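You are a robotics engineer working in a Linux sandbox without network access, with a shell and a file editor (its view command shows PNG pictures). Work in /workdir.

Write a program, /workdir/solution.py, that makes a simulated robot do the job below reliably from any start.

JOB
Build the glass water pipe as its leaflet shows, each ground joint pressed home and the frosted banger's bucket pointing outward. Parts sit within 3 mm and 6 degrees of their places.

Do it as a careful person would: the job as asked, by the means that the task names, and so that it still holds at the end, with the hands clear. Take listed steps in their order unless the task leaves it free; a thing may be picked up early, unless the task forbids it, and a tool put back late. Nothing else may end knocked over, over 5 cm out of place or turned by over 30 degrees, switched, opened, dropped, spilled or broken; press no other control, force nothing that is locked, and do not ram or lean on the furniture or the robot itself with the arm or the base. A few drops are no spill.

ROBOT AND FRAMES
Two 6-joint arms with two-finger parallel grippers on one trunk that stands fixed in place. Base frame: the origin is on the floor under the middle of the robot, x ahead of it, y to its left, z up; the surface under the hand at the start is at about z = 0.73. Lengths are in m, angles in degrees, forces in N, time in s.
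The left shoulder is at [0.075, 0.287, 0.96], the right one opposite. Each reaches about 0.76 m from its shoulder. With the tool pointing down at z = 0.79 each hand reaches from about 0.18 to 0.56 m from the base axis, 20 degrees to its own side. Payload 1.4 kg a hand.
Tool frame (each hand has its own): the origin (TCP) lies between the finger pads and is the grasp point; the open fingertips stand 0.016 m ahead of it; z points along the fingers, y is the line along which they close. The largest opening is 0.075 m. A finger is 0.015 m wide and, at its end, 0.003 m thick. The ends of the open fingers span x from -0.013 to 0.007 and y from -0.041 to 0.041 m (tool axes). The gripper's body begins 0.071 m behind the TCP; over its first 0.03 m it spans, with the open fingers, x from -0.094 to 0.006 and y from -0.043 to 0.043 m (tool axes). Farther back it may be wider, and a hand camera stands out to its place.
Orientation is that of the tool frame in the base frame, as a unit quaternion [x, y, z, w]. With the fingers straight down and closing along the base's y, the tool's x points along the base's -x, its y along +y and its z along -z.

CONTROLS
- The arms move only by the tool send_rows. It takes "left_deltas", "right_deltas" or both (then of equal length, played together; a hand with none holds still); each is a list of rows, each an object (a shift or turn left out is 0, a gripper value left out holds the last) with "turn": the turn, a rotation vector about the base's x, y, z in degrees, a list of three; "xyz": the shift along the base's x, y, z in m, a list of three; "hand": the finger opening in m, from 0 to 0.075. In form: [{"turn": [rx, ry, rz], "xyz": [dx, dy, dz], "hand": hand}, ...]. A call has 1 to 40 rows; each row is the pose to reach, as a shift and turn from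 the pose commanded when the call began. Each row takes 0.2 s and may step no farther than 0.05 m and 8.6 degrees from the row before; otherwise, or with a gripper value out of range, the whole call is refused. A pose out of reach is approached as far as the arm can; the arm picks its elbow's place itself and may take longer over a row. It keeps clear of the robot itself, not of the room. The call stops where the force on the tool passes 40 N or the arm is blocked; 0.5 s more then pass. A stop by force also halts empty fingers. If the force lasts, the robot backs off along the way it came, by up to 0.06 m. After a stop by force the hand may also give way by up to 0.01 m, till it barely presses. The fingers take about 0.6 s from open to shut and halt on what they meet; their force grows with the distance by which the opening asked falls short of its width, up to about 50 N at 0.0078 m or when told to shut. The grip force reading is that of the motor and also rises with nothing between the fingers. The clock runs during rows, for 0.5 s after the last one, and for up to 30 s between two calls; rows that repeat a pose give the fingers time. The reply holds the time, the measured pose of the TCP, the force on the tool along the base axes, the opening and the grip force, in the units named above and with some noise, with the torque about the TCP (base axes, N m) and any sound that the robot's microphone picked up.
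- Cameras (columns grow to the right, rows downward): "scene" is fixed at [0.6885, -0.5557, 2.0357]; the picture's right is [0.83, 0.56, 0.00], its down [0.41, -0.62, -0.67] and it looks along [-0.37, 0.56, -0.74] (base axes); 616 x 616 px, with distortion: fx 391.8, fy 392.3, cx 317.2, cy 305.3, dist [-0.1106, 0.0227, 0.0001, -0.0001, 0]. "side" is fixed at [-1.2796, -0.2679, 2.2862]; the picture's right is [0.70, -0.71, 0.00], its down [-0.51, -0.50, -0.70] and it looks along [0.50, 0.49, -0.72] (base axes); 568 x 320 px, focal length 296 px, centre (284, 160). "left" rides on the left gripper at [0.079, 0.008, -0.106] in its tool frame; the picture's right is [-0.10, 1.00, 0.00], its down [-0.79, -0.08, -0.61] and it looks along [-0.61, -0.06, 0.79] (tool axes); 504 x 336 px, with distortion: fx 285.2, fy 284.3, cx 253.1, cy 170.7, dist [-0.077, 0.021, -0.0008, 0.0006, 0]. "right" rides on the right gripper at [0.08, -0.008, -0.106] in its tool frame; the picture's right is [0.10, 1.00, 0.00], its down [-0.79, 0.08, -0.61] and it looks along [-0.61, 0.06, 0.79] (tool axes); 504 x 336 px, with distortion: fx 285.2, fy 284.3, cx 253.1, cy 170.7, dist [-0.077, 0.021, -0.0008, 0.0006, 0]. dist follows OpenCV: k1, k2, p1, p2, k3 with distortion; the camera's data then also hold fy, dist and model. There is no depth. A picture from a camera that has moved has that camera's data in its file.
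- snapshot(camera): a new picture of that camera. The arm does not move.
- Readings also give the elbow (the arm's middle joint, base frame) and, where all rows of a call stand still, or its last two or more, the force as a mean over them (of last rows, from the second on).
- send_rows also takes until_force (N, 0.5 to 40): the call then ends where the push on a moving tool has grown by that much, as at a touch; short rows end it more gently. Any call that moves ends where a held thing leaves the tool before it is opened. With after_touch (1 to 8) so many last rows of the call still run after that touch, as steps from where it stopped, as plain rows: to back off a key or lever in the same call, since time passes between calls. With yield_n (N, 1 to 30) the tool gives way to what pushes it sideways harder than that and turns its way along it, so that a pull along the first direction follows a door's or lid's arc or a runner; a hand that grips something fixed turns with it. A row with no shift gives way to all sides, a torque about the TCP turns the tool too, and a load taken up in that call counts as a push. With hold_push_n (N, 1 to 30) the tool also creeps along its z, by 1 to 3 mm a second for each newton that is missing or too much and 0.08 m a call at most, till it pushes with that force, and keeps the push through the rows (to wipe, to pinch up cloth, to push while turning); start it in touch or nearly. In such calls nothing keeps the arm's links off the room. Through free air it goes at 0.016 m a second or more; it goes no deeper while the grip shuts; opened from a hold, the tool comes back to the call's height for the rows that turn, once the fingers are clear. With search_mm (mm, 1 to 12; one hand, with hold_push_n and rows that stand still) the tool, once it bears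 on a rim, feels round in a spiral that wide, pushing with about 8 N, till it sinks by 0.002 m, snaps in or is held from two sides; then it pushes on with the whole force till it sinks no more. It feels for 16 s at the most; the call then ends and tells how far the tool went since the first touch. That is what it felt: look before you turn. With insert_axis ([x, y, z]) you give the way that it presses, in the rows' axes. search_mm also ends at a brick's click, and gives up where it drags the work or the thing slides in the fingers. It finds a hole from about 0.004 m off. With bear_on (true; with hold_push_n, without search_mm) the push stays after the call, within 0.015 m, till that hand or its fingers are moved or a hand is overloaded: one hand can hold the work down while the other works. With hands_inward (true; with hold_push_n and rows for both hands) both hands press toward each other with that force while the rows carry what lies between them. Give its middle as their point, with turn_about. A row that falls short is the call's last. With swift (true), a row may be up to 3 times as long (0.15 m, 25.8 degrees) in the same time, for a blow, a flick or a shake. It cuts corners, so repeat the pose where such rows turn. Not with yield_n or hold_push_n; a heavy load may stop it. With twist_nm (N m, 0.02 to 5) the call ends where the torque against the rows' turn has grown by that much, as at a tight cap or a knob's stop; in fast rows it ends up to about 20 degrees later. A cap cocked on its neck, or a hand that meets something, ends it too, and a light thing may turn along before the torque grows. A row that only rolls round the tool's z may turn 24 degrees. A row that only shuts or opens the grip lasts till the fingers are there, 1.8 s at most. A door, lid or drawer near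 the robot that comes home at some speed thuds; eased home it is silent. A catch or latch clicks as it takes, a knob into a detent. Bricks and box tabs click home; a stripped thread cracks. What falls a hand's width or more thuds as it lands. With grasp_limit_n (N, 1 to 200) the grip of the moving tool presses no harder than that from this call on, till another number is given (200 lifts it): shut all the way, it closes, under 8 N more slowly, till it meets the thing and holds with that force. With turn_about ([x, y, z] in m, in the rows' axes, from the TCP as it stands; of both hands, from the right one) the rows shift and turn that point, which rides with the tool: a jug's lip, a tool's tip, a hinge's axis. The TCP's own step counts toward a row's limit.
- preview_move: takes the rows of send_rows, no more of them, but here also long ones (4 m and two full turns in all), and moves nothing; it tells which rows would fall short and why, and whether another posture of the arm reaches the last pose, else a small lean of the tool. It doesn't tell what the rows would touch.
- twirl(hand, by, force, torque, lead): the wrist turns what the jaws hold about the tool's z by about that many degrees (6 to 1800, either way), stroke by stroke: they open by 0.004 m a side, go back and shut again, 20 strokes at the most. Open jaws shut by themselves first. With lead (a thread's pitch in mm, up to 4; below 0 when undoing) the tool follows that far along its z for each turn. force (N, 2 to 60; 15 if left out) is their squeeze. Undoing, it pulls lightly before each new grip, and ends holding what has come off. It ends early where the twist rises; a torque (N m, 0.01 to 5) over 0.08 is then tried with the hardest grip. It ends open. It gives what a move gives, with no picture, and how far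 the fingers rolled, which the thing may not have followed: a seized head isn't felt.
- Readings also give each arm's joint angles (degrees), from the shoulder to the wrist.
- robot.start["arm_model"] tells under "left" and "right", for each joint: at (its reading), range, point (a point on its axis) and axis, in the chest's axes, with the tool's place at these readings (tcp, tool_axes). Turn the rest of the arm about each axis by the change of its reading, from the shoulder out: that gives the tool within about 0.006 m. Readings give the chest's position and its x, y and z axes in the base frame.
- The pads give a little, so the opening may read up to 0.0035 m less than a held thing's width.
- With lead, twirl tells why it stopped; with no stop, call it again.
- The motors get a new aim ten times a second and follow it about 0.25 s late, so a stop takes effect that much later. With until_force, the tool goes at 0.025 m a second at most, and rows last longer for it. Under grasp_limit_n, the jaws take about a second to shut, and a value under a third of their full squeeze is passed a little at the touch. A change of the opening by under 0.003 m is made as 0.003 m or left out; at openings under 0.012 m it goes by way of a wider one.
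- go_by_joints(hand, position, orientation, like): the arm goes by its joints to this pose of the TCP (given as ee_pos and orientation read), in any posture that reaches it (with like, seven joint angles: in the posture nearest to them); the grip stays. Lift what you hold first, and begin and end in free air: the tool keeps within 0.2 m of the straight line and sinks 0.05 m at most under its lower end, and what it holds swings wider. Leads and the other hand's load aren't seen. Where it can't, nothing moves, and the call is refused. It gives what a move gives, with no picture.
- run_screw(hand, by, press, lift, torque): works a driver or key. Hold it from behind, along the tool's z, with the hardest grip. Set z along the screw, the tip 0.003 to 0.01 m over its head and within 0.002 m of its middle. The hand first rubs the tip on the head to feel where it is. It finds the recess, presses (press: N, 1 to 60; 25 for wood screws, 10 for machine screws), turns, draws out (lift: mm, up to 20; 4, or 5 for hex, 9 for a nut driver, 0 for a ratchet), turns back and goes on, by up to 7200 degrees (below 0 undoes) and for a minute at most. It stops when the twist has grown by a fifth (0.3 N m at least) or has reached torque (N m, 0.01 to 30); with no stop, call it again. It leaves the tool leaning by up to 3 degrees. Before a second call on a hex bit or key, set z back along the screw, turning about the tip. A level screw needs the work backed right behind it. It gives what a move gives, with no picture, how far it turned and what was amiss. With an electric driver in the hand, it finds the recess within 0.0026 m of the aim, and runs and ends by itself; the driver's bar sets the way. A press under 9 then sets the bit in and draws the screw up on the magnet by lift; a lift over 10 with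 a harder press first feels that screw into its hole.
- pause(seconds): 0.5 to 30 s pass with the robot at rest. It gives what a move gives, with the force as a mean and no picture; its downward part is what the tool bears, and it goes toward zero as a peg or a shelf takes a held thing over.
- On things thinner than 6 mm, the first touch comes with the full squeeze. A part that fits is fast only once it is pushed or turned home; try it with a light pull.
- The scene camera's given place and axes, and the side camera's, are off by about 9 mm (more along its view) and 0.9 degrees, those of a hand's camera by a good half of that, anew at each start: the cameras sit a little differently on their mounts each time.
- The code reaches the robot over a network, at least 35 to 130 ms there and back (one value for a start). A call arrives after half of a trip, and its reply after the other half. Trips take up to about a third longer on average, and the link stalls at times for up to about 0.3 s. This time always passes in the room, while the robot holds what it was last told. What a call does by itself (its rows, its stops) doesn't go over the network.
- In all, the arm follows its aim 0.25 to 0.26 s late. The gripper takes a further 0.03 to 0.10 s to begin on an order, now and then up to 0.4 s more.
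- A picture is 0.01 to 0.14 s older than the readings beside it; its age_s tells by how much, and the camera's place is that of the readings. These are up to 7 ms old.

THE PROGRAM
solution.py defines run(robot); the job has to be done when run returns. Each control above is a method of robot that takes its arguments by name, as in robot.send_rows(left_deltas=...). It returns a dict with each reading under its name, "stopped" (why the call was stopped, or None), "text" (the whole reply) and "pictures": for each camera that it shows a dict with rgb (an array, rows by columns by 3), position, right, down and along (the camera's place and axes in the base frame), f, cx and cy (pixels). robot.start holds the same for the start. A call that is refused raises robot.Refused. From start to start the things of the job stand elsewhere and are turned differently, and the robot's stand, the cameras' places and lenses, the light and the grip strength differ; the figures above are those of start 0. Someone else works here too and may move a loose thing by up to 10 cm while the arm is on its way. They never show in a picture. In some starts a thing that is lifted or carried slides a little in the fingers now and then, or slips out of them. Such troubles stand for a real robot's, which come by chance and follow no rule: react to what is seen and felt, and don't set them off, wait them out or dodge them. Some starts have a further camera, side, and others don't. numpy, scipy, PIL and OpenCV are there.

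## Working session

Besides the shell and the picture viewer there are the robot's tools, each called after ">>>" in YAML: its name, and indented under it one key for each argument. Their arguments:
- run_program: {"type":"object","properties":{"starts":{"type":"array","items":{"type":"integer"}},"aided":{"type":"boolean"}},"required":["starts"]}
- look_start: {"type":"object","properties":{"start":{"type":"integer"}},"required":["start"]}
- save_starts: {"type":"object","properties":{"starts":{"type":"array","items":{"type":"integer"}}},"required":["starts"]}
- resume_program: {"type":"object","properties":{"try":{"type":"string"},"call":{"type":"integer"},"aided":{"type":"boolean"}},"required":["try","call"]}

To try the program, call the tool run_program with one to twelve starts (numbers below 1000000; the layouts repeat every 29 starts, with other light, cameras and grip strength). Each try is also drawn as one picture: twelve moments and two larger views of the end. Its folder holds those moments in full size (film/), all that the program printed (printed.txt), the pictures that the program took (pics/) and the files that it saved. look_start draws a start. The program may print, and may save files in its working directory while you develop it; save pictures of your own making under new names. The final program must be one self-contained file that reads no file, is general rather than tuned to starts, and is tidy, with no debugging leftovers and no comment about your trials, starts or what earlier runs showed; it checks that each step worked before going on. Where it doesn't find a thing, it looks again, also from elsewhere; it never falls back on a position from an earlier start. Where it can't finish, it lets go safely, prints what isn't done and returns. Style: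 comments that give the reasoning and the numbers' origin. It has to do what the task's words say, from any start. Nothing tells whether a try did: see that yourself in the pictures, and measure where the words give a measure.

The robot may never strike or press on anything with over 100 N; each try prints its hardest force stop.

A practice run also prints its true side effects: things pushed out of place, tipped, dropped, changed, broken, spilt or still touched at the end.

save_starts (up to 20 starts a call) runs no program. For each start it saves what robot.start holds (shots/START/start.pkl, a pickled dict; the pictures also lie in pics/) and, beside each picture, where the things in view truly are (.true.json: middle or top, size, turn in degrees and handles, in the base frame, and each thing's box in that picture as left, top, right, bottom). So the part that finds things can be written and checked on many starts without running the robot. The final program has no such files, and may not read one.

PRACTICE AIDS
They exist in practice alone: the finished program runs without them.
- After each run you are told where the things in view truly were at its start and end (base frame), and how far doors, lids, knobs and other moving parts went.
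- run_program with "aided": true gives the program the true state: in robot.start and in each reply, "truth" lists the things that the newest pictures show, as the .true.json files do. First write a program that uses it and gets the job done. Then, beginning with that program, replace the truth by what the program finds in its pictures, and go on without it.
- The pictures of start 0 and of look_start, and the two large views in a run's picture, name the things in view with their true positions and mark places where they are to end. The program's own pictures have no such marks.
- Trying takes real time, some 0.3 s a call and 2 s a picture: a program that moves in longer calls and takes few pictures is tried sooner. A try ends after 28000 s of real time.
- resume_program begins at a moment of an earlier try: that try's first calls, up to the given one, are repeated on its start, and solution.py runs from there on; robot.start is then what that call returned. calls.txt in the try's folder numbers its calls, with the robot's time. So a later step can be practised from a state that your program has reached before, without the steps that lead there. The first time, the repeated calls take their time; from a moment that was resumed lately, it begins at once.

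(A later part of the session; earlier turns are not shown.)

```bash
cd /workdir; ls data | wc -l; ls data | tail -14; cat /tmp/f1.txt /tmp/f2.txt; ps aux | grep fromrun | head -3; cat fromrun.py; cat labels.py; cat train.py; cat export.py; cat showlab.py
```

```text
35
017_start1029.pkl
017_start1030.pkl
017_start1031.pkl
017_start1038.pkl
017_start1043.pkl
018_start1044.pkl
018_start1045.pkl
018_start1046.pkl
018_start1049.pkl
018_start1050.pkl
018_start1051.pkl
018_start1055.pkl
018_start1058.pkl
018_start1059.pkl
018_start1058 {'dup': 141, 'ok': 147, 'early': 2, 'fixed': 16, 'masked': 9} ag 0.90 unsure 16
agent     7793  0.0  0.0   4320  2608 ?        S    00:57   0:00 grep fromrun
"""run with truth logged -> data/*.pkl (states after the fit; parts that disagree with the truth are put right or masked)"""
from devload import *
class Dark(View):
    def chance(s,look,pixels): return np.clip(sample(s.darkness,pixels),0,1) if look==BLACK else super().chance(look,pixels)
def offset(w,truth,p,skip=None):
    m=[(truth_misfit(b,t,b.pose)[:3],length(b.centre-p)) for b in w.bodies.values() if not b.lost and b is not skip and b.name not in('leaflet','bowl lid') and not isinstance(b.parent,Arm) for t in[truth_of(b,truth)] if t]
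    m=[x for x in sorted(m,key=lambda x:x[1]) if length(x[0])<.007][:5]
    return np.median([x[0] for x in m],0) if len(m)>1 else None
def repair(w,b,t,off,views):
    c=np.array(t['centre'])-off;tilt=t['tilt']*DEG;mid=true_middle(b);parent=b.parent if b.known and b.parent and not b.parent.lost else None
    if not b.round: return False
    heads=np.arange(0,360,30 if t['tilt']<25 else 10)*DEG if t['tilt']>1 and t['tilt']<179 else [0.]
    poses=[frame(c-A@mid,A) for A in turn(np.outer(heads,UP))@turn((0,tilt,0))]
    W=[Window(w,v,b,c) for v in views];vals=[likeness(W,T) for T in poses];T=poses[int(np.argmax(vals))]
    if t['tilt']>2 and max(vals)<.3: return False
    w.covariance[:]=0;w.put(b,parent,T,(.45,.45,.45,1.5,1.5,1.5) if t['tilt']<25 else (.45,.45,.45,3,3,3));w.fit(views,[b])
    if length(truth_misfit(b,t,b.pose)[:3]-off)>.0013 or abs(angle_between(b.pose[:3,2],UP)-tilt)>2.5*DEG: w.put(b,parent,T,0*LYING)
    return t['tilt']<=2 or w.agreement(views,b)>.45
def convert(run):
    R=load(run);SH=shots(R);rec=R['rec'];w=World();D=[];seen=[];why=dict(dup=0,ok=0,early=0,fixed=0,masked=0);i=0
    while i<len(rec):
        if rec[i]['call']!='snapshot': i+=1;continue
        j=i
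        while j<len(rec) and rec[j]['call']=='snapshot': j+=1
        group=rec[i:j];i=j
        st=rec[j]['before'] if j<len(rec) else R['end'];restore(w,st);truth=[t for x in group for t in x['r']['truth']]
        if not all(b.known for b in(w.base,*w.racks.values(),w.bodies['leaflet'])): why['early']+=1;continue
        fresh=[]
        for e in group:
            side=1 if 'left' in e['pics'] else -1;cam=w.arms[side].camera
            key=(side,cam,tuple(None if b.parent is None else b.parent.name for b in w.bodies.values()),np.array([b.centre if isinstance(b.parent,Arm) else np.zeros(3) for b in w.bodies.values()]))
            far=.012 if e['tag']=='bowl lid' else .03
            if any(s==side and p==key[2] and length((c-cam)[:3,3])<far and abs(c-cam)[:3,:3].max()<.1 and abs(h-key[3]).max()<far for s,c,p,h in seen): why['dup']+=1;continue
            seen.append(key);fresh.append(e)
        if not fresh: continue
        views=[view_of(w,e,Dark) for e in group];sp=[];unsure=[];bad=False
        for b in w.bodies.values():
            if b.name=='leaflet': continue
            near=[x['r']['truth'] for x in sorted(SH,key=lambda x:abs(x['n']-group[0]['n']))[:12]]
            ts=[t for t in truth if t['name']==TRUE_NAME.get(b.name,b.name)];live=bool(ts)
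            if not ts and b.lost: ts=[t for x in near for t in x if t['name']==TRUE_NAME.get(b.name,b.name)]
            if 'diffuser' in b.name:
                o=w.bodies['first diffuser' if b.name[0]=='s' else 'second diffuser'];ts=[t for t in ts if not o.known or length(o.centre-t['centre'])>.012]
                if b.known: ts.sort(key=lambda t:length(b.centre-t['centre']))
            if not ts:
                if b.known and(b.lost or isinstance(b.parent,Arm)): unsure.append(b.name)
                continue
            t=ts[0];off=offset(w,truth,np.array(t['centre']),b)
            if off is None: off=np.zeros(3)
            wrong=not b.known or length(truth_misfit(b,t,b.pose)[:3]-off)>(.0022 if b.name in SEATS else .004) or abs(angle_between(b.pose[:3,2],UP)/DEG-t['tilt'])>3.2
            if b.name not in SEATS: bad|=wrong;continue
            if wrong or b.name=='bowl lid' and b.parent is not w.racks[1]:
                keep=b.parent,b.local
                if live and repair(w,b,t,off,views): why['fixed']+=1;continue
                b.parent,b.local=keep
                if wrong:
                    why['masked']+=1;sp.append((np.array(t['centre'])-off,b.radius+.004))
                    if b.known and length(b.centre-t['centre'])>.03 and all(x.parent is not b for x in w.bodies.values()): b.parent=b.local=None
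                    elif b.known: unsure.append(b.name)
        if bad: continue
        for b in w.bodies.values(): b.missed=False
        st=snapshot_state(w)
        for e,v in zip(group,views):
            if not any(e is x for x in fresh): continue
            why['ok']+=1;_,u,n,l,o=w.outlines(v,[b for b in w.bodies.values() if b.known and b.name not in unsure and b.name!='leaflet'])
            good=int((v.edges(u,n,l,2)[1]>0).sum()) if len(u) else 0
            D.append(dict(pics=e['pics'],state=st,good=good,tot=len(u),chi=0,truth=e['r']['truth'],loose=[],unsure=unsure,spheres=sp,n=e['n'],tag=e['tag'],least=.4))
    pickle.dump(D,open('data/%s.pkl'%run,'wb'));print(run,why,'ag %.2f'%np.median([d['good']/(d['tot']+1) for d in D]),'unsure',sum(len(d['spheres'])>0 for d in D),flush=True)
if __name__=='__main__':
    for r in sys.argv[1:]: convert(os.path.basename(r))
from devload import *
def disk(r): return cv2.getStructuringElement(cv2.MORPH_ELLIPSE,(2*r+1,2*r+1))
def render(w,v,unsure=(),spheres=(),rough=()):
    """label picture; 255 = do not learn"""
    rays,shape=grid_rays(v);eye=v.arm.camera[:3,3];depth=np.full(len(rays),np.inf);lab=np.zeros(len(rays),'u1');ign=np.zeros(shape,bool)
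    own=np.zeros(len(rays),bool);ro_=own.copy()
    for b in w.known_bodies():
        for s in b.solids:
            t=first_hit([s],b.pose,eye,rays);m=t<depth;depth[m]=t[m];lab[m]=s.look;own[m]=b.name in unsure;ro_[m]=b.name in rough
    def band(m,r,ri=None):
        m=m.reshape(shape).astype('u1');return (cv2.dilate(m,disk(r))>0)&~(cv2.erode(m,disk(ri or r))>0)
    L=w.bodies['leaflet']
    if L.known: ign|=band(np.isfinite(first_hit(L.solids,L.pose,eye,rays)),5)&np.isin(lab,(PAPER,OTHER)).reshape(shape)
    if not w.bodies['leaflet'].known: ign|=((lab==OTHER)&(rays[:,0]>0)&(eye[0]+rays[:,0]*(TABLE_Z-eye[2])/np.minimum(rays[:,2],-1e-6)>w.base.pose[0,3]+.1)).reshape(shape)
    ign|=cv2.dilate(own.reshape(shape).astype('u1'),disk(8))>0
    if ro_.any(): ign|=band(ro_,int(np.clip(np.sqrt(ro_.sum())/16,1,5)))
    for c,r in spheres:
        d=np.array(c)-eye;ign|=((d@d-np.maximum(rays@d,0)**2<r*r)&(depth>length(d)-r)).reshape(shape)
    for groups,ro,ri in((w.arms[-v.arm.side].whole(),14,None),(v.arm.hand()[2:],8,45),(v.arm.hand()[:2],3,3)):
        t=np.min([first_hit(s,p,eye,rays) for s,p in groups],0);m=t<depth-.5*MM
        busy=cv2.dilate((lab!=OTHER).reshape(shape).astype('u1'),disk(2))>0
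        if ri is None:
            f=np.min([first_hit(s,p,eye,rays) for s,p in groups[:2]],0)<depth-.5*MM
            ign|=((cv2.dilate((m&~f).reshape(shape).astype('u1'),disk(ro))>0)|band(f,5))&busy
        else: ign=ign&~(cv2.erode(m.reshape(shape).astype('u1'),disk(ri))>0)|band(m,ro,ri)&busy
        lab[m]=OTHER;depth[m]=t[m]
    lab=lab.reshape(shape);lab[ign]=255
    return lab
def tint(rgb,lab):
    im=rgb[...,::-1].astype('f');im*=200/np.percentile(im,90);c=PALETTE[lab];e=(cv2.morphologyEx(lab,cv2.MORPH_GRADIENT,np.ones((2,2),'u1'))>0)
    o=np.where((lab==255)[...,None],im*.5+(100,0,100),np.where((lab>0)[...,None],im*.75+c*.25,im));o[e]=o[e]*.5+c[e]*.5
    return np.clip(o,0,255).astype('u1')[::-1,::-1]
ROUGH={'014_start1':('small ash catcher',),'015_start35':('small ash catcher',),'015_start44':('banger liner',)}
def do(f):
    w=World();D=load(f);run=os.path.basename(f)[:-4];n=0
    for g in glob.glob('lab/%s_*'%run): os.remove(g)
    for k,e in enumerate(D):
        if e['good']<40 or e['good']<e.get('least',.72)*e['tot'] or e['chi']>e.get('chimax',14): continue
        restore(w,e['state']);v=view_of(w,e,Bare);sp=list(e.get('spheres',[]))
        for name in e['loose']:
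            if w.bodies[name].known: continue
            ts=[t for j in sorted(range(len(D)),key=lambda j:abs(j-k)) for t in D[j]['truth'] if t['name']==TRUE_NAME.get(name,name) and('diff' not in name or t['centre'][2]<.75)]
            b=w.bodies[name];sp.append((ts[0]['centre'],length(b.skin-b.middle).max()+.004))
        lab=render(w,v,e.get('unsure',()),sp,e.get('rough',ROUGH.get(run,())));n+=1
        cv2.imwrite('lab/%s_%03d.png'%(run,k),np.dstack([v.rgb,lab]))
    print(run,n,len(D),flush=True)
if __name__=='__main__':
    for f in sys.argv[1:]: do(f)
import os;os.environ['OMP_NUM_THREADS']=os.environ['OPENBLAS_NUM_THREADS']='1'
import sys,glob,time,pickle,argparse,multiprocessing as mp
from unet import *
cv2.setNumThreads(1)
ap=argparse.ArgumentParser();ap.add_argument('out');ap.add_argument('--init');ap.add_argument('--minutes',type=float,default=30);ap.add_argument('--lr',type=float,default=.012)
ap.add_argument('--procs',type=int,default=1);ap.add_argument('--widths',default='16,24,32,32');ap.add_argument('--val',default='start41');ap.add_argument('--batch',type=int,default=8);ap.add_argument('--quant',type=float,default=0);ap.add_argument('--wd',type=float,default=.02)
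A=ap.parse_args();S=160
files=sorted(glob.glob('lab/*.png'));val=[f for f in files if any(v in f for v in A.val.split(','))];files=[f for f in files if f not in val]
CW=np.array([1,1,1,1.5,3,2,2,2,2,2,3,2,3,3,2.5],F)
def index(f):
    im=cv2.imread(f,-1);l=im[::4,::4,3];out={}
    for c in range(1,15):
        yx=np.argwhere(l==c)
        if len(yx)>3: out[c]=(yx[np.random.default_rng(0).integers(len(yx),size=16)]*4).astype('i2'),len(yx)
    return white_of(im[...,:3]),out
key=str([(f,os.path.getmtime(f)) for f in files]);cache='/tmp/train_cache.npy'
if not os.path.exists(cache+'.pkl') or pickle.load(open(cache+'.pkl','rb'))[0]!=key:
    M=np.lib.format.open_memmap(cache,'w+','u1',(len(files),336,504,4))
    for k,f in enumerate(files): M[k]=cv2.imread(f,-1)
    M.flush();del M;pickle.dump((key,[index(f) for f in files]),open(cache+'.pkl','wb'))
IDX=pickle.load(open(cache+'.pkl','rb'))[1];M=np.load(cache,mmap_mode='r')
byclass={c:np.array([k for k,(_,o) in enumerate(IDX) if c in o]) for c in range(1,15)}
bycum={c:np.cumsum([min(IDX[k][1][c][1],300)**.5 for k in ks]) for c,ks in byclass.items()}
PC=np.array([2.2,.7,.8,1,5,1,1.3,.6,.6,1,1.3,1,1,1.2,1]);PC/=PC.sum()
EYE=np.r_[np.eye(15,dtype=F),np.zeros((241,15),F)]
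def targets(l):
    t=EYE[l[::2,::2]]+EYE[l[1::2,::2]];t+=EYE[l[::2,1::2]];t+=EYE[l[1::2,1::2]];t*=F(.25)
    bad=(l==255);h=np.ascontiguousarray(l[::2,::2]);k=np.ones((3,3),'u1');edge=cv2.dilate(np.where(h==255,0,h).astype('u1'),k)!=cv2.erode(h,k);edge&=h!=255
    w=cv2.dilate(t@CW,k)*(1+2*edge)*~(bad[::2,::2]|bad[1::2,::2]|bad[::2,1::2]|bad[1::2,1::2]);return t,w.astype(F)
def crop(rng,NOISE):
    c=rng.choice(15,p=PC)
    if c==0: k=rng.integers(len(M));ctr=rng.uniform((40,40),(464,296))
    else: k=byclass[c][np.searchsorted(bycum[c],rng.random()*bycum[c][-1])];ctr=IDX[k][1][c][0][rng.integers(16)][::-1]+rng.normal(size=2)*25
    ctr=np.clip(ctr,(55,55),(449,281));a=rng.normal()*.25 if rng.random()<.75 else rng.uniform(-3.2,3.2);sc=np.exp(rng.uniform(-.3,.25))
    R=sc*np.array([[np.cos(a),-np.sin(a)],[np.sin(a),np.cos(a)]])*(rng.choice((-1,1)),1);T=np.c_[R,ctr-R@(S/2,S/2)];src=np.asarray(M[k])
    im=cv2.warpAffine(src,T,(S,S),flags=cv2.INTER_CUBIC|cv2.WARP_INVERSE_MAP,borderMode=cv2.BORDER_REPLICATE)[...,:3].astype(F)
    ll=cv2.warpAffine(np.ascontiguousarray(src[...,3]),T,(S,S),flags=cv2.INTER_NEAREST|cv2.WARP_INVERSE_MAP,borderValue=255)
    inside=cv2.warpAffine(np.ones((336,504),'u1'),T,(S,S),flags=cv2.INTER_NEAREST|cv2.WARP_INVERSE_MAP)
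    r=rng.random()
    if r<.25: im=cv2.GaussianBlur(im,(0,0),rng.uniform(.4,.9))
    elif r<.45: im=im+F(rng.uniform(0,1))*(im-cv2.GaussianBlur(im,(0,0),1))
    sat=np.exp(rng.normal()*.1);C=(np.eye(3)*sat+(1-sat)/3)*np.exp(rng.normal(size=3)*.035+np.array([1,0,-1])*rng.normal()*.04)
    im=im@C.astype(F);o=rng.integers(256,size=2);im+=NOISE[o[0]:o[0]+S,o[1]:o[1]+S]*F(rng.random()**2*5)
    white=IDX[k][0]*np.exp(rng.normal()*.13);im=(np.maximum(im,0)/F(white))**F(np.exp(rng.normal()*.08))
    return prepare(im,1)*inside[...,None],*targets(ll)
def quantised(P,q):
    Q={}
    for k,v in P.items():
        st=q*np.sqrt((v**2).mean())*(.3 if k in('in','out','mix') else 1) if v.ndim==4 else 0;Q[k]=(np.round(v/st)*st).astype(F) if st else v
    return Q
def gradient(P,rng,NOISE):
    net=Net(quantised(P,A.quant) if A.quant else P);L=0
    for _ in range(A.batch):
        x,t,w=crop(rng,NOISE);p=softmax(net.forward(x[None]))[0]
        L+=-((t*np.log(p+1e-7))@np.ones(15,F)*w).mean()/A.batch;p-=t;p*=(w/F(w.size))[...,None];net.backward(p[None])
    return net.G,L
def validate(P):
    I=np.zeros(15);U=np.zeros(15);L=0
    for f in val[::max(1,len(val)//40)]:
        im=cv2.imread(f,-1);p=infer(P,im[...,:3]);t,w=targets(im[...,3]);m=w>0;I+=np.minimum(p,t)[m].sum(0);U+=np.maximum(p,t)[m].sum(0)
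    return ' '.join('%.0f'%x for x in 1000*I/(U+1e-9))
def polar(G):
    X=G/(np.linalg.norm(G)+1e-9);tr=X.shape[0]>X.shape[1];X=X.T if tr else X
    for _ in range(5): B=X@X.T;X=3.4445*X+(-4.775*B+2.0315*B@B)@X
    return X.T if tr else X
def worker(conn,seed):
    rng=np.random.default_rng(seed);N=noise(rng)
    while True: conn.send(gradient(conn.recv(),rng,N))
def noise(rng): return (rng.normal(size=(256+S,256+S,3))*.6+rng.normal(size=(256+S,256+S,1))*.8).astype(F)
rng=np.random.default_rng(int(time.time()));N=noise(rng);P=pickle.load(open(A.init,'rb')) if A.init else init(rng,tuple(map(int,A.widths.split(','))))
print('params',sum(v.size for v in P.values()),'pictures',len(files),len(val),flush=True);conns=[]
for k in range(A.procs-1): a,b=mp.Pipe();mp.Process(target=worker,args=(b,rng.integers(1e9)),daemon=True).start();conns.append(a)
m={k:np.zeros_like(v) for k,v in P.items()};v2={k:np.zeros_like(v) for k,v in P.items()};t0=time.time();step=0;Ls=[];nxt=.02
while (u:=(time.time()-t0)/60/A.minutes)<1:
    for c in conns: c.send(P)
    G,L=gradient(P,rng,N)
    for c in conns:
        g,l=c.recv();L=(L+l)/2
        for k in G: G[k]+=g[k]
    step+=1;Ls.append(L);lr=A.lr*min(1,step/100)*min(1,(1-u)/.75+.01);nrm=np.sqrt(sum((g**2).sum() for g in G.values()));avg=nrm if step==1 else .98*avg+.02*min(nrm,2*avg)
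    for k in P:
        g=G[k]*F(min(1,1.5*avg/nrm));m[k]=F(.9)*m[k]+F(.1)*g
        if g.ndim==4 and k!='out': P[k]*=F(1-lr*A.wd);P[k]-=(lr*polar((.9*m[k]+.1*g).reshape(-1,g.shape[-1])).reshape(g.shape)).astype(F)
        else: v2[k]=F(.99)*v2[k]+F(.01)*g*g;P[k]-=(lr*.2*m[k]/(np.sqrt(v2[k]/(1-.99**step))+1e-8)).astype(F)
    if u>nxt: nxt+=.1;print('%.2f'%u,step,'loss %.4f'%np.mean(Ls),validate(quantised(P,A.quant) if A.quant else P),flush=True);Ls=[];pickle.dump(P,open(A.out+'.part','wb'))
pickle.dump(P,open(A.out,'wb'));print('end',step,validate(quantised(P,A.quant) if A.quant else P))
import sys,pickle,lzma,base64,textwrap,numpy as np
P=pickle.load(open(sys.argv[1],'rb'));q=float(sys.argv[2]) if len(sys.argv)>2 else .05
names=[k for k,v in P.items() if v.ndim==4];shapes=[(P[k].shape[0],*P[k].shape[2:]) for k in names];fl=[];ints=[]
for k in names:
    v=P[k];st=q*np.sqrt((v**2).mean())*(.3 if k in('in','out','mix') else 1);st=max(st,abs(v).max()/127);ints.append(np.round(v/st).astype('i1').ravel());fl+=[st,*P[k+'b']]
blob=base64.b85encode(lzma.compress(np.concatenate(ints).tobytes()+np.array(fl,'<f2').tobytes(),filters=[dict(id=lzma.FILTER_LZMA2,preset=9,lc=0,pb=0,nice_len=273)])).decode()
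open('src/90_network.py','w').write('''# ----------------------------------------------------------------------------- the network

# Kernel width, inputs and outputs of each layer, in the order in which segment uses them.
LAYERS = %s


@functools.cache
def network():
    """Kernel and bias of each layer. WEIGHTS holds all kernels as bytes, then each layer's scale and bias."""
    packed = lzma.decompress(base64.b85decode("".join(WEIGHTS.split())))
    ends = np.cumsum([width * width * inputs * outputs for width, inputs, outputs in LAYERS])
    kernels = np.split(np.frombuffer(packed[:ends[-1]], np.int8), ends)
    extras = np.split(np.frombuffer(packed[ends[-1]:], "<f2").astype(np.float32), np.cumsum([1 + size[2] for size in LAYERS]))
    return [(kernel.reshape(size[0], *size) * extra[0], extra[1:]) for size, kernel, extra in zip(LAYERS, kernels, extras)]


# Fitted to hand-camera pictures of the kit in which the shapes above, at their poses, gave each pixel's look.
WEIGHTS = """
%s
"""
'''%('\n          '.join(textwrap.wrap(str(shapes).replace(', ',',~').replace('),~','), '),108)).replace('~',' '),'\n'.join(blob[i:i+120] for i in range(0,len(blob),120))))
print(len(blob))
from labels import *
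fs=sorted(glob.glob('lab/'+sys.argv[1]+'*.png'));rng=np.random.default_rng(int(sys.argv[2]));fs=[fs[i] for i in rng.choice(len(fs),12,False)]
ims=[cv2.imread(f,-1) for f in fs];mont([tint(i[...,:3],np.ascontiguousarray(i[...,3])) for i in ims],3,labels=[os.path.basename(f) for f in fs])
```

```bash
cd /workdir && cat devload.py show.py calls.py mk.sh; cat devpush.py; cat src/20_kin.py | sed -n 55,91p
```

```text
import pickle,sys,glob,os,subprocess,time
_src=''.join(open(f).read() for f in sorted(glob.glob('/workdir/src/[0-9]*.py')))
open('/tmp/lib_%d.py'%os.getpid(),'w').write(_src)
exec(compile(_src,'/tmp/lib_%d.py'%os.getpid(),'exec'))
for _f in('devtruth.py','devrec.py'): exec(compile(open('/workdir/'+_f).read(),_f,'exec'))
from mont import mont
def load(run):
    p=glob.glob('/workdir/runs/%03d_*/rec.pkl'%run)[0] if isinstance(run,int) else run if run.endswith('.pkl') else '/workdir/runs/%s/rec.pkl'%run
    return pickle.load(open(p,'rb'))
def pic(e):
    c,p=next(iter(e['pics'].items()));p=dict(p);p['rgb']=cv2.imdecode(np.frombuffer(p['rgb'],np.uint8),1);return c,p
def restore(w,st):
    for s,a in w.arms.items():
        d=st['arms'][s];a.errors=d['errors']*('version' in st);a.opening=d['opening'];a.set_read(d['read'])
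    nodes={n.name:n for n in w.nodes}
    if st['bodies']['base'][1] is not None: w.bench=frame(st['bodies']['base'][1][:3,3])
    for b in w.bodies.values(): b.parent=b.local=None;b.missed=False
    for n,(p,l,*m) in st['bodies'].items():
        if n in w.bodies: b=w.bodies[n];b.parent=None if p is None else nodes[p];b.local=l;b.missed=bool(m and m[0])
PALETTE=np.array([(0,0,0),(200,200,200),(40,140,200),(90,60,60),(255,255,120),(0,0,255),(255,60,0),(0,160,0),(160,200,0),(200,0,130),(0,120,255),(0,255,255),(180,100,255),(120,120,120),(200,255,255)]+[(255,255,255)]*241,'u1')
def overlay(w,v,bodies=None,S=3,crop=None,spacing=3,flip=True,seg=False):
    im=cv2.resize(v.rgb[...,::-1],None,fx=S,fy=S,interpolation=cv2.INTER_CUBIC)
    im=np.clip(im.astype('f')*200/np.percentile(im,90),0,255).astype('u1')
    if seg: im=cv2.resize((np.moveaxis(v.chances,0,2)@PALETTE[:15]).astype('u1'),im.shape[1::-1])
    P,u,n,l,o=w.outlines(v,bodies or [b for b in w.bodies.values() if not b.lost],spacing)
    if len(u):
        ok=v.edges(u,n,l,2)[1]>0
        for x,k in zip((u+.5)*S-.5,ok): cv2.circle(im,(int(x[0]*16),int(x[1]*16)),10,(0,255,255) if k else (255,0,255),-1,cv2.LINE_AA,4)
    if crop is not None:
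        c,r=crop;c=np.clip((np.array(c)*S).astype(int),r*S,np.array(im.shape[1::-1])-r*S);im=im[c[1]-r*S:c[1]+r*S,c[0]-r*S:c[0]+r*S]
    return np.ascontiguousarray(im[::-1,::-1]) if flip else im
def shots(R): return [e for e in R['rec'] if e['call']=='snapshot']
class Bare(View):
    def __init__(s,arm,picture):
        global segment
        k=segment;segment=lambda rgb:np.zeros((15,1,1),"f")
        try: super().__init__(arm,picture)
        finally: segment=k
def view_of(w,e,cls=None):
    c,p=pic(e);return (cls or View)(w.arms[1 if c=='left' else -1],p)
def grid_rays(v,step=1):
    y,x=np.mgrid[0:336:step,0:504:step];return v.rays(v.arm.camera,np.c_[x.ravel(),y.ravel()].astype(float)),x.shape
"""show.py run part n1 n2 ... : crops (picture with outline after the fit, segmentation) of snapshots"""
from devload import *
R=load(sys.argv[1] if '_' in sys.argv[1] else sys.argv[1]);w=World();p=w.bodies[sys.argv[2]];rec=R['rec'];ims=[];rad=int(os.environ.get('RAD',60));S=int(os.environ.get('S',3))
for n in map(int,sys.argv[3:]):
    i=n-1;e=rec[i];assert e['call']=='snapshot',e['call'];j=i
    while j<len(rec) and rec[j]['call']=='snapshot': j+=1
    restore(w,rec[j]['before'] if j<len(rec) else R['end']);v=view_of(w,e)
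    t=next((t for x in rec[i:j]+rec[i::-1] for t in x['r'].get('truth') or [] if t['name']==TRUE_NAME.get(p.name,p.name)),None)
    c=v.project(v.arm.camera,p.centre if p.known and (t is None or 'diff' in p.name) else np.array(t['centre']))
    ims+=[overlay(w,v,S=S,crop=(c,rad),seg=g) for g in(0,1)]
mont(ims,int(os.environ.get('COLS',4)))
from devload import *
R=load(sys.argv[1]);a,b=int(sys.argv[2]),int(sys.argv[3]);w=World()
for e in R['rec']:
    if a<=e['n']<=b and e['call']!='snapshot':
        k=e['args'];side='left' if 'left_deltas' in k else 'right';rows=k.get(side+'_deltas',[]);r=e['r']
        sd=1 if side=='left' else -1;aim=forward(sd,e['aim'][side])[0]
        q=np.array(r[side+'_joint angles'])
        print(e['n'],side[0],len(rows),'last',np.round(np.array(rows[-1]['xyz'])*1e3,1),np.round(rows[-1]['turn'],1),'from',np.round(aim[:3,3]*1e3),'got',np.round(np.array(r[side+'_ee_pos'])*1e3,1),'q',q,brief(r)[:200])
#!/bin/bash
# development build: library + recorder + a script
cat src/[0-9]*.py devrec.py devtruth.py "$@" > solution.py; python3 -c "import ast;ast.parse(open('solution.py').read())"
# test: press the drop-ins hard, to hear whether they snap
_press=Builder.press_home
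def _hard(s,part,goal,push):
    global DROP_IN
    keep=DROP_IN;DROP_IN=set()
    try: r=_press(s,part,goal,min(push,20 if part.name in('banger liner','bubble cap') else 30))
    finally: DROP_IN=keep
    log('  pressed',part.name,'%.0f'%r,s.hands.snaps);return r
Builder.press_home=_hard
    return np.stack([-side * heading(wrist), q2, q3, lean - q2 - q3, angle_between(z, -side * across), -side * roll], -1)


def joint_margin(q):
    """How far, as an angle, the nearest joint is from its stop. The elbow counts half from straight,
    where a few degrees give next to no further reach, and stops short of folding onto the trunk.
    The fifth joint keeps away from its ends, where the fourth and sixth line up."""
    elbow, fifth = q[..., 2], q[..., 4]
    return np.minimum.reduce([np.minimum(q - JOINT_LOW, JOINT_HIGH - q).min(-1), 150 * DEG - elbow,
                              (elbow - ELBOW_STRAIGHT) / 2 - 5 * DEG, 75 * DEG - abs(fifth - 90 * DEG)])


def sag(q):
    """By how much each joint gives under the arm's weight: the torque in N m, from rough masses, times GIVE."""
    _, q2, q3, q4, q5, _ = np.moveaxis(q, -1, 0)
    fourth = np.sin(q2 + q3 + q4) * (1.125 + 0.59 * np.sin(q5))
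    third = fourth + 5.07 * np.sin(q2 + q3 - ELBOW_STRAIGHT)
    return GIVE * np.stack([0 * q2, third + 8.29 * np.sin(q2), third, fourth, -0.59 * np.cos(q5) * np.cos(q2 + q3 + q4), 0 * q2], -1)


def lag_per_newton(points, axes, through):
    """By how much each joint has to be aimed past its place for a push straight down through a point."""
    return (np.cross(axes, through - points) @ -UP) * (1 / STIFFNESS + GIVE)


def calibration(side):
    """The readings are right, on average, for a tool that points down in the middle of its workspace. An error in a
    joint thus comes with a small motion of the whole arm about its shoulder that makes up for it there.
    Gives that motion for each joint's error, and for the sag."""
    places = np.transpose(combinations((0.34, 0.49), (0.2 * side, 0.43 * side), (0.89, 1.07)))
    q = joints_for(side, frame(places, tool_axes(0.0, 0.0)))
    _, points, axes = forward(side, q)
    by_joint = np.cross(axes, places[:, None] - points).swapaxes(1, 2)
    undo = -np.linalg.pinv(np.concatenate([np.c_[np.eye(3), skew(SHOULDER[side] - place)] for place in places]))
    return undo @ by_joint.reshape(-1, 6), undo @ (by_joint @ sag(q)[..., None]).ravel()
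```

```bash
cd /workdir && grep -n "route\|PRINT\|recover\|set_down\|plan\|=====" runs/018_start1044/log.txt | tail -50; grep -n "route\|PRINT\|recover\|set_down\|plan\|=====" runs/018_start1059/log.txt | tail -40
```

```text
76: 130  193.3   plan 2.3s left seat merit 4.94 grip [-0.0 0.0 79.0] w 23 pick yaw -13 pitch 15 put yaw -28 pitch 15
82: 141  206.5       route left None
94: 170  247.7 ===== blue chamber on right rack
95: 170  247.7   plan 3.0s right seat merit 4.72 grip [-0.0 0.0 79.0] w 37 pick yaw -1 pitch 25 put yaw 34 pitch 25
114: 211  304.5 ===== frosted banger on right rack
115: 211  304.5   plan 0.6s right seat merit 4.48 grip [0.0 -17.3 44.0] w 10 pick yaw 76 pitch 15 put yaw 91 pitch 15
135: 249  356.9 ===== small ash catcher on left rack
136: 249  356.9   plan 2.9s left seat merit 4.95 grip [-0.0 -0.0 77.0] w 25 pick yaw -7 pitch 15 put yaw -34 pitch 15
154: 285  407.4 ===== second diffuser on right rack
155: 285  407.4   plan 1.7s right seat merit 4.21 grip [-1.9 1.7 50.4] w 12 pick yaw -55 pitch 25 put yaw 39 pitch 25
161: 293  417.7       route right None
173: 320  450.4 ===== banger liner on right rack
174: 320  450.4   plan 1.7s right seat merit 3.36 grip [-2.6 -1.2 43.0] w 30 pick yaw 11 pitch 15 put yaw 29 pitch 15
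195: 358  497.9 ===== short downstem on left rack
196: 358  497.9   plan 2.0s left seat merit 4.94 grip [-0.0 0.0 63.0] w 23 pick yaw -17 pitch 15 put yaw -24 pitch 15
215: 393  546.1 ===== green chamber on left rack
216: 393  546.1   plan 2.3s left seat merit 4.79 grip [-0.0 -0.0 79.0] w 37 pick yaw 6 pitch 25 put yaw -31 pitch 25
238: 434  600.4 ===== bubble cap on right rack
239: 434  600.4   plan 1.4s right seat merit 4.51 grip [-1.5 -0.4 43.8] w 12 pick yaw 1 pitch 15 put yaw 30 pitch 15
245: 444  611.5       route right None
258: 468  640.0 ===== round bowl on left rack
259: 468  640.0   plan 1.3s left seat merit 4.93 grip [-0.0 0.0 47.0] w 32 pick yaw -13 pitch 15 put yaw -33 pitch 15
280: 504  688.9 ===== bowl lid on left rack
281: 504  688.9   plan 0.2s left seat merit 4.21 grip [-2.8 0.5 32.0] w 13 pick yaw -10 pitch 14 put yaw -31 pitch 15
302: 534  720.9 PRINT bowl lid: it does not go down into its socket
303: 534  720.9   recover bowl lid
304: 536  726.5   set_down bowl lid
305: 536  726.5       route left None
306: 537  729.0   set_down bowl lid
307: 537  729.0       route left None
308: 538  731.1   set_down bowl lid
313: 547  746.7 ===== straight mouthpiece on right rack
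314: 547  746.7   plan 0.7s right seat merit 3.95 grip [-0.0 -0.0 95.0] w 40 pick yaw -5 pitch 35 put yaw 32 pitch 35
334: 584  794.8 ===== bowl lid on None
339: 586  801.3       route left None
344: 586  801.3       route left None
366: 629  911.1 PRINT bowl lid: bowl lid not found
367: 629  911.1   recover bowl lid
368: 631  925.7 ===== bowl lid on None
397: 679 1041.5 PRINT bowl lid: bowl lid not found
398: 679 1041.5   recover bowl lid
399: 681 1055.1 ===== bowl lid on None
428: 729 1172.1 PRINT bowl lid: bowl lid not found
429: 729 1172.1   recover bowl lid
430: 731 1186.3 ===== bowl lid on None
459: 779 1303.0 PRINT bowl lid: bowl lid not found
460: 779 1303.0   recover bowl lid
461: 781 1316.5 ===== bowl lid on None
481: 817 1385.5 PRINT ABORT
482: 817 1385.5 PRINT left ['bowl lid'] clock 1385 cpu 303 real 3038 pics 301
211: 373  517.4 ===== small ash catcher on left rack
212: 373  517.4   plan 2.1s left seat merit 4.94 grip [0.0 0.0 77.0] w 25 pick yaw 7 pitch 14 put yaw -16 pitch 14
218: 383  530.8       route left None
234: 412  573.4 ===== second diffuser on right rack
235: 412  573.4   plan 1.1s right seat merit 4.12 grip [-2.4 -2.5 49.9] w 12 pick yaw 37 pitch 35 put yaw 36 pitch 34
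241: 421  584.6       route right None
254: 449  620.3 ===== banger liner on None
260: 453  627.4   plan 1.0s right seat merit 3.51 grip [7.8 0.0 34.8] w 30 pick yaw 115 pitch -37 put yaw 24 pitch 44
270: 468  647.5       route right 3.7
283: 489  673.5 PRINT banger liner: it does not go down into its socket
284: 489  673.5   recover banger liner
285: 491  679.2   set_down banger liner
286: 491  679.2       route right None
287: 492  682.9   set_down banger liner
288: 492  682.9       route right None
289: 493  686.7   set_down banger liner
290: 493  686.7       route right None
292: 496  694.9 ===== short downstem on left rack
293: 496  694.9   plan 1.6s left seat merit 4.80 grip [0.0 -0.0 63.0] w 23 pick yaw -10 pitch 24 put yaw -20 pitch 24
311: 532  745.2 ===== banger liner on None
323: 548  771.3   plan none 4.4s
324: 548  771.3 PRINT banger liner: no grip on it is within reach
325: 548  771.3   recover banger liner
326: 550  782.4 ===== banger liner on None
332: 554  792.1   plan none 4.3s
333: 554  792.1 PRINT banger liner: no grip on it is within reach
334: 554  792.1   recover banger liner
335: 555  801.1 ===== banger liner on None
341: 559  810.5   plan none 4.3s
342: 559  810.5 PRINT banger liner: no grip on it is within reach
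343: 559  810.5   recover banger liner
344: 560  819.3 ===== banger liner on None
350: 564  828.6   plan none 4.4s
351: 564  828.6 PRINT banger liner: no grip on it is within reach
352: 564  828.6   recover banger liner
353: 565  837.4 ===== banger liner on None
359: 569  846.8   plan none 4.5s
360: 569  846.8 PRINT banger liner: no grip on it is within reach
361: 569  846.8   recover banger liner
362: 570  856.0 PRINT left ['banger liner', 'green chamber', 'bubble cap', 'round bowl', 'bowl lid', 'straight mouthpiece'] clock 856 cpu 145 real 2020 pics 187
```

```bash
cd /workdir && while pgrep -f fromrun.py >/dev/null; do sleep 5; done; cat /tmp/f1.txt /tmp/f2.txt; (python3 labels.py data/018_start104*.pkl data/018_start1050.pkl data/018_start1051.pkl > /tmp/l1.txt 2>&1 & python3 labels.py data/018_start105[5-9].pkl data/018_start10[67]*.pkl > /tmp/l2.txt 2>&1; wait); cat /tmp/l1.txt /tmp/l2.txt; ls lab | wc -l
```

```text
018_start1045 {'dup': 127, 'ok': 160, 'early': 2, 'fixed': 63, 'masked': 105} ag 0.87 unsure 97
018_start1046 {'dup': 157, 'ok': 140, 'early': 2, 'fixed': 12, 'masked': 13} ag 0.88 unsure 19
018_start1049 {'dup': 109, 'ok': 158, 'early': 2, 'fixed': 32, 'masked': 19} ag 0.87 unsure 27
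018_start1051 {'dup': 124, 'ok': 173, 'early': 2, 'fixed': 36, 'masked': 3} ag 0.90 unsure 3
018_start1055 {'dup': 61, 'ok': 165, 'early': 2, 'fixed': 45, 'masked': 10} ag 0.89 unsure 16
018_start1058 {'dup': 141, 'ok': 147, 'early': 2, 'fixed': 16, 'masked': 9} ag 0.90 unsure 16
018_start1059 {'dup': 78, 'ok': 105, 'early': 2, 'fixed': 34, 'masked': 39} ag 0.91 unsure 35
018_start1067 {'dup': 63, 'ok': 144, 'early': 2, 'fixed': 36, 'masked': 11} ag 0.89 unsure 9
018_start1068 {'dup': 71, 'ok': 191, 'early': 2, 'fixed': 57, 'masked': 53} ag 0.89 unsure 72
018_start1072 {'dup': 88, 'ok': 182, 'early': 2, 'fixed': 40, 'masked': 1} ag 0.88 unsure 1
Still running in the background as job /tmp/bash_jobs.1000/1eb8f368803c (pid 7848).
```

```bash
cd /workdir; cat /tmp/l1.txt /tmp/l2.txt; ls lab | wc -l
```

```text
018_start1044 147 150
018_start1045 159 160
018_start1055 165 165
018_start1058 143 147
018_start1059 104 105
2942
```

```bash
cd /workdir && cp -r src old/src18 && python3 - <<'E'
import re
def sub(f,a,b):
    s=open(f).read();assert s.count(a)==1,(f,a,s.count(a));open(f,'w').write(s.replace(a,b))
sub('src/55_plan.py',"loads = [body for body in world.known_bodies() if body.parent is arm]","loads = [body for body in world.known_bodies() if body.parent is arm and body not in ignore]")
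sub('src/65_eyes.py',"""STANDING = np.array([1, 1, 0, 0, 0, 0.4])      # per mm by which a rack or the base may have slid
LYING = np.array([1, 1, 0.6, 1.5, 1.5, 2])     # the same for a loose part, which may lean on something
SLIPPING = np.array([1, 0.1, 1, 0.2, 1.5, 0.2])  # the same between the pads, in the tool's axes
IN_SOCKET = np.array([0.3, 0.3, 1, 0.8, 0.8, 1.5])
""","""STANDING = np.array([1, 1, 0, 0, 0, 0.4])           # per mm by which a rack or the base may have slid
ROLLING = np.array([1, 1, 0.1, 0.3, 0.3, 2])        # the same for a loose part
SLIPPING = np.array([1, 0.1, 1, 0.2, 1.5, 0.2])     # the same between the pads, in the tool's axes
IN_SOCKET = np.array([0.3, 0.3, 1, 0.8, 0.8, 1.5])  # the same in a hole
LYING = np.array([1, 1, 0.6, 1.5, 1.5, 2])          # a loose part seen afresh, which may lean on something
""")
sub('src/65_eyes.py',"by * (LYING if body.name in SEATS else STANDING))","by * (ROLLING if body.name in SEATS else STANDING))")
sub('src/65_eyes.py',"if world.agreement(views, body) < before + 0.1:","if world.agreement(views, body) < max(before + 0.1, 0.55):")
sub('src/65_eyes.py',"""            self.doubt(body, 1.5)
        return value""","""            world.loosen(body, 1.5 * (IN_SOCKET if body.parent else LYING if body.name in SEATS else STANDING))
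        return value""")
E
sed -n 280,302p runs/018_start1044/log.txt; sed -n 254,284p runs/018_start1059/log.txt
```

```text
 504  688.9 ===== bowl lid on left rack
 504  688.9   plan 0.2s left seat merit 4.21 grip [-2.8 0.5 32.0] w 13 pick yaw -10 pitch 14 put yaw -31 pitch 15
 504  688.9   take bowl lid
 506  692.1     look l 0.2s ag 0.86 err/left rack[0.2 0.3 0.2] tilt true 0 est 0.3
 509  694.6     look l 0.2s ag 0.90 err/left rack[0.2 0.4 0.2] tilt true 0 est 0.3
 512  697.5       play l 2 F [-1.4  0.5  0.8] op 11.5 
 513  699.1   present bowl lid
 515  702.6     look l 0.2s ag 0.52 err/round bowl[0.6 -0.7 -1.1] tilt true 0 est 0.6 left [-0.6 0.6 30.5] pag 0.91 inhand [0.3 0.4 17.7]
 515  702.6     confirm bowl lid True 0.66
 516  706.9   enter bowl lid
 518  706.9     look l+r 0.4s ag 0.35 err/round bowl[-4.6 2.1 5.3] tilt true 0 est 5.8 left [3.2 -2.8 24.1] pag 0.88 inhand [-4.3 -0.1 25.9]
 518  706.9     confirm bowl lid False 0.35
 523  710.4     look l+r 0.4s ag 0.29 err/round bowl[-6.1 3.1 6.0 4.3] tilt true 6 est 1.0 left [1.1 -1.4 14.7] pag 0.86 inhand [-5.0 -0.3 26.8]
 523  710.4     confirm bowl lid False 0.29
 527  715.5       play l 6 F [ 2.  -1.4  3.3] op 11.2 
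 528  716.9       play l 4 F [ 2.2 -1.3  3.9] op 11.2 
 530  716.9     look l+r 0.4s ag 0.52 err/round bowl[-6.6 3.5 6.9 3.5] tilt true 5 est 0.9 left [0.7 -1.7 1.8] pag 0.83 inhand [-5.3 -0.4 27.4]
 530  716.9     confirm bowl lid True 0.52
 530  716.9   press_home bowl lid
 531  719.7       play l 6 F [-0.1  0.   3.6] op 11.2 
 534  720.9     look l+r 0.4s ag 0.38 err/round bowl[-6.5 3.5 6.2 3.8] tilt true 7 est 2.6 left [5.0 -3.9 3.4] pag 0.83 inhand [-5.2 -0.5 27.5]
 534  720.9     confirm bowl lid False 0.38
 534  720.9 PRINT bowl lid: it does not go down into its socket
 449  620.3 ===== banger liner on None
 449  620.3   examine banger liner
 451  623.2     look r 0.2s ag 0.70 err[-0.5 0.6 -0.5 -0.5] tilt true 83 est 83.5
 451  623.2   find banger liner True 0.5s [0.5 0.5 -0.9 2.8]
 453  627.4     look r 0.2s ag 0.91 err[0.3 -0.3 0.0 1.8] tilt true 83 est 80.9
 453  627.4   find banger liner True 0.8s [0.0 0.7 0.8 0.7]
 453  627.4   plan 1.0s right seat merit 3.51 grip [7.8 0.0 34.8] w 30 pick yaw 115 pitch -37 put yaw 24 pitch 44
 453  627.4   take banger liner
 455  635.1     look r 0.2s ag 0.64 err[-0.7 1.8 0.9 0.0] tilt true 83 est 83.0
 455  635.1     confirm banger liner True 0.82
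 459  638.9     look r 0.1s ag 0.80 err[-0.5 2.2 6.3 -2.9] tilt true 83 est 86.3
 462  641.5       settle True [-0.5 -2.4 -3.2]
 463  641.5     look r 0.1s ag 0.52 err[-0.6 2.2 6.5 -3.1] tilt true 83 est 86.5
 466  644.1       settle True [-0.2 -3.0 -3.2]
 467  645.9       play r 2 F [-2.4  5.3 14.3] op 27.1 
 468  647.5   present banger liner
 468  647.5       route right 3.7
 470  653.6     look r 0.2s ag 0.70 err/frosted banger[-2.7 -1.1 1.2] tilt true 3 est 1.2 left [-3.3 -2.6 45.3] pag 0.52 inhand [4.0 0.1 20.8]
 471  657.5   enter banger liner
 473  657.5     look l+r 0.4s ag 0.59 err/frosted banger[-1.3 -0.4 0.4] tilt true 3 est 2.2 left [-5.0 -3.4 46.0] pag 0.55 inhand [4.7 0.1 19.4]
 473  657.5     confirm banger liner True 0.59
 478  661.3     look l+r 0.3s ag 0.79 err/frosted banger[-1.0 -0.2 0.4 4.0] tilt true 5 est 0.5 left [0.5 -1.3 31.1] pag 0.49 inhand [4.9 0.1 18.8]
 478  661.3     confirm base True 0.69
 484  667.3     look l+r 0.3s ag 0.46 err/frosted banger[0.1 -0.2 0.5] tilt true 4 est 0.2 left [0.1 -0.3 11.9] pag 0.52 inhand [4.9 0.1 18.6]
 484  667.3     confirm banger liner True 0.46
 484  667.3   press_home banger liner
 486  671.7       play r 6 F [-3. -2.  6.] op 27.1 
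 489  673.5     look l+r 0.3s ag 0.26 err/frosted banger[-2.0 -1.6 0.3 4.1] tilt true 7 est 2.3 left [2.6 1.4 10.2] pag 0.33 inhand [5.0 0.1 18.6]
 489  673.5     confirm banger liner False 0.38
 489  673.5 PRINT banger liner: it does not go down into its socket
 489  673.5   recover banger liner
```

```bash
cd /workdir && python3 - <<'E'
def sub(f,a,b):
    s=open(f).read();assert s.count(a)==1,(f,a,s.count(a));open(f,'w').write(s.replace(a,b))
f='src/70_task.py'
sub(f,"GRIP_FORCE = 45  # N; holds against the hardest push\n","GRIP_FORCE = 45  # N; holds against the hardest push\nSOFT_FORCE = 10  # N; for the lid, which is rubber and loses its shape in a hard grip\n")
sub(f,"self.hands.fingers(arm, 0, grasp_limit_n=GRIP_FORCE)","self.hands.fingers(arm, 0, grasp_limit_n=SOFT_FORCE if BLACK in part.looks else GRIP_FORCE)")
sub(f,"""        miss = self.miss(part)
        return length(miss[:2]) < 6 * MM and abs(miss[2]) < max(4 * MM, 0.4 * SEATS[part.name][2] * MM)
""","""        miss, depth = self.miss(part), SEATS[part.name][2] * MM
        return length(miss[:2]) < 6 * MM and abs(miss[2]) < depth - max(4 * MM, 0.35 * depth)
""")
sub(f,"""                self.home.add(part)
                return
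            in_socket =""","""                self.home.add(part)
                return
            if part.lost:
                continue
            in_socket =""")
sub(f,"""        if isinstance(part.parent, Arm):
            self.let_go(arm, arm.opening)
""","""        if self.holds(part):
            self.lower(part, frame(TABLE_Z * UP), 0)  # onto whatever is below
        if isinstance(part.parent, Arm):
            self.let_go(arm, arm.opening)
""")
E
cat /tmp/l1.txt /tmp/l2.txt
```

```text
018_start1044 147 150
018_start1045 159 160
018_start1046 137 140
018_start1055 165 165
018_start1058 143 147
018_start1059 104 105
```

```bash
cd /workdir && du -sh lab; python3 - <<'E'
def sub(f,a,b):
    s=open(f).read();assert s.count(a)==1,(f,a,s.count(a));open(f,'w').write(s.replace(a,b))
sub('src/70_task.py',"""        for _ in range(4):
            left = (part.pose - goal)[2, 3] - height
""","""        for _ in range(15):
            left = min((part.pose - goal)[2, 3] - height, 0.02)
""")
import cv2,time,glob
fs=glob.glob('lab/018*')[:20];t=time.process_time()
for f in fs: cv2.imread(f,-1)
print((time.process_time()-t)/20)
E
ls -la /tmp/train_cache*; cat unet.py | head -70
```

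```text
891M	lab
0.0030349140500000003
-rw-r--r-- 1 agent agent 1260596864 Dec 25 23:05 /tmp/train_cache.npy
-rw-r--r-- 1 agent agent    1708415 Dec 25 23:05 /tmp/train_cache.npy.pkl
"""tiny U-Net with hand-written backprop (development)"""
import numpy as np,cv2
F=np.float32
WIDTHS=(16,24,32,32);CLASSES=15
def shapes(W=WIDTHS):
    S=[('in',3,12,W[0]),('e0',3,W[0],W[0])]
    for k in range(1,len(W)): S+=[('d%d'%k,1,4*W[k-1],W[k]),('e%d'%k,3,W[k],W[k])]
    S+=[('mid',3,W[-1],W[-1])]
    for k in range(len(W)-2,-1,-1): S+=[('u%d'%k,1,W[k+1],4*W[k]),('r%d'%k,3,W[k],W[k])]
    return S+[('mix',1,W[0],2*W[0]),('out',1,2*W[0],CLASSES)]
def init(rng,W=WIDTHS):
    P={}
    for n,k,c,d in shapes(W):
        g=.5 if n[0] in 'eru' or n=='mid' else .3 if n=='out' else 1
        P[n]=(rng.normal(size=(k,k,c,d))*g*np.sqrt(2/(k*k*c))).astype(F);P[n+'b']=np.zeros(d,F)
    return P
def fold(x):
    n,h,w,c=x.shape;return x.reshape(n,h//2,2,w//2,2*c).transpose(0,1,3,2,4).reshape(n,h//2,w//2,4*c)
def unfold(x):
    n,h,w,c=x.shape;return x.reshape(n,h,w,2,c//2).transpose(0,1,3,2,4).reshape(n,2*h,2*w,c//4)
from numpy.lib.stride_tricks import as_strided
def cols(x):
    n,h,w,c=x.shape;p=np.zeros((n,h+2,w+2,c),F);p[:,1:-1,1:-1]=x
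    return np.ascontiguousarray(as_strided(p,(n,h+2,w,3*c),p.strides))
def conv3(X,W):
    n,h2,w,c3=X.shape;X=X.reshape(n,-1,c3);W=W.reshape(3,c3,-1);m=(h2-2)*w
    y=X[:,:m]@W[0];y+=X[:,w:m+w]@W[1];y+=X[:,2*w:]@W[2]
    return y.reshape(n,h2-2,w,-1)
class Net:
    def __init__(s,P): s.P=P;s.G={k:np.zeros_like(v) for k,v in P.items()};s.depth=sum(k[0]=='d' and k[-1]!='b' for k in P)
    def conv(s,n,x):
        W=s.P[n]
        if len(W)==1: s.c[n]=x;y=(x.reshape(-1,x.shape[-1])@W[0,0]).reshape(x.shape[:3]+(-1,))
        else: X=s.c[n]=cols(x);y=conv3(X,W)
        y+=s.P[n+'b'];return y
    def back(s,n,g,need=True):
        W=s.P[n];X=s.c[n];G=g.reshape(-1,g.shape[-1]);s.G[n+'b']+=np.ones(len(G),F)@G
        if len(W)==1: s.G[n][0,0]+=X.reshape(len(G),-1).T@G;return (G@W[0,0].T).reshape(X.shape)
        N,h,w,d=g.shape;Xf=X.reshape(N,-1,X.shape[-1]);gf=g.reshape(N,-1,d)
        for k in range(3): s.G[n][k]+=(Xf[:,k*w:(k+h)*w].transpose(0,2,1)@gf).sum(0).reshape(3,-1,d)
        if need: return conv3(cols(g),np.ascontiguousarray(W[::-1,::-1].transpose(0,1,3,2)))
    def relu(s,n,y): np.maximum(y,0,out=y);s.a[n]=y;return y
    def res(s,n,x): y=s.conv(n,x);y+=x;return s.relu(n,y)
    def resb(s,n,g): g*=s.a[n]>0;o=s.back(n,g);o+=g;return o
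    def forward(s,x):
        s.c={};s.a={};x=s.res('e0',s.relu('in',s.conv('in',fold(x))));skips=[]
        for k in range(1,s.depth+1): skips.append(x);x=s.res('e%d'%k,s.relu('d%d'%k,s.conv('d%d'%k,fold(x))))
        x=s.res('mid',x)
        for k in range(s.depth-1,-1,-1): y=unfold(s.conv('u%d'%k,x));y+=skips[k];x=s.res('r%d'%k,s.relu('u%d'%k,y))
        return s.conv('out',s.relu('mix',s.conv('mix',x)))
    def backward(s,g):
        g=s.back('out',g);g*=s.a['mix']>0;g=s.back('mix',g);sk=[]
        for k in range(s.depth): g=s.resb('r%d'%k,g);g*=s.a['u%d'%k]>0;sk.append(g);g=s.back('u%d'%k,fold(g))
        g=s.resb('mid',g)
        for k in range(s.depth,0,-1): g=s.resb('e%d'%k,g);g*=s.a['d%d'%k]>0;g=unfold(s.back('d%d'%k,g));g+=sk[k-1]
        g=s.resb('e0',g);g*=s.a['in']>0;s.back('in',g,False)
MIX=np.array([[1,1,1],[4,0,-4],[-3,6,-3]],F).T
def white_of(rgb): return np.percentile(rgb[::4,::4].mean(2),85)
def prepare(rgb,white): return (np.sqrt(np.maximum(rgb,0)/F(white)+F(.02))-F(.7))@MIX
def softmax(z): z=z-z.max(-1,keepdims=True);np.exp(z,out=z);z/=z.sum(-1,keepdims=True);return z
def infer(P,rgb):
    x=np.pad(prepare(rgb.astype(F),white_of(rgb)),((0,-rgb.shape[0]%32),(0,-rgb.shape[1]%32),(0,0)))
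    return softmax(Net(P).forward(x[None].astype(F))[0,:rgb.shape[0]//2,:rgb.shape[1]//2])
```

```bash
cd /workdir && rm /tmp/train_cache.npy* && python3 - <<'E'
s=open('train.py').read()
a=s.index("key=str([(f");b=s.index("byclass=")
s=s[:a]+'''cache='/tmp/train_index.pkl';C=pickle.load(open(cache,'rb')) if os.path.exists(cache) else {}
for f in files:
    if (f,os.path.getmtime(f)) not in C: C[f,os.path.getmtime(f)]=index(f)
pickle.dump(C,open(cache,'wb'));IDX=[C[f,os.path.getmtime(f)] for f in files];M=files
'''+s[b:]
s=s.replace("src=np.asarray(M[k])","src=cv2.imread(M[k],-1)")
s=s.replace("PC=np.array([2.2,.7,.8,1,5,1,1.3,.6,.6,1,1.3,1,1,1.2,1])","PC=np.array([2.2,.6,.8,1,5,1,1.3,.7,.7,1,1.3,1.1,1.1,2.6,1.8])")
open('train.py','w').write(s)
E
cat /tmp/l1.txt /tmp/l2.txt; python3 showlab.py 018 1
```

```text
018_start1044 147 150
018_start1045 159 160
018_start1046 137 140
018_start1055 165 165
018_start1058 143 147
018_start1059 104 105
018_start1067 144 144
```

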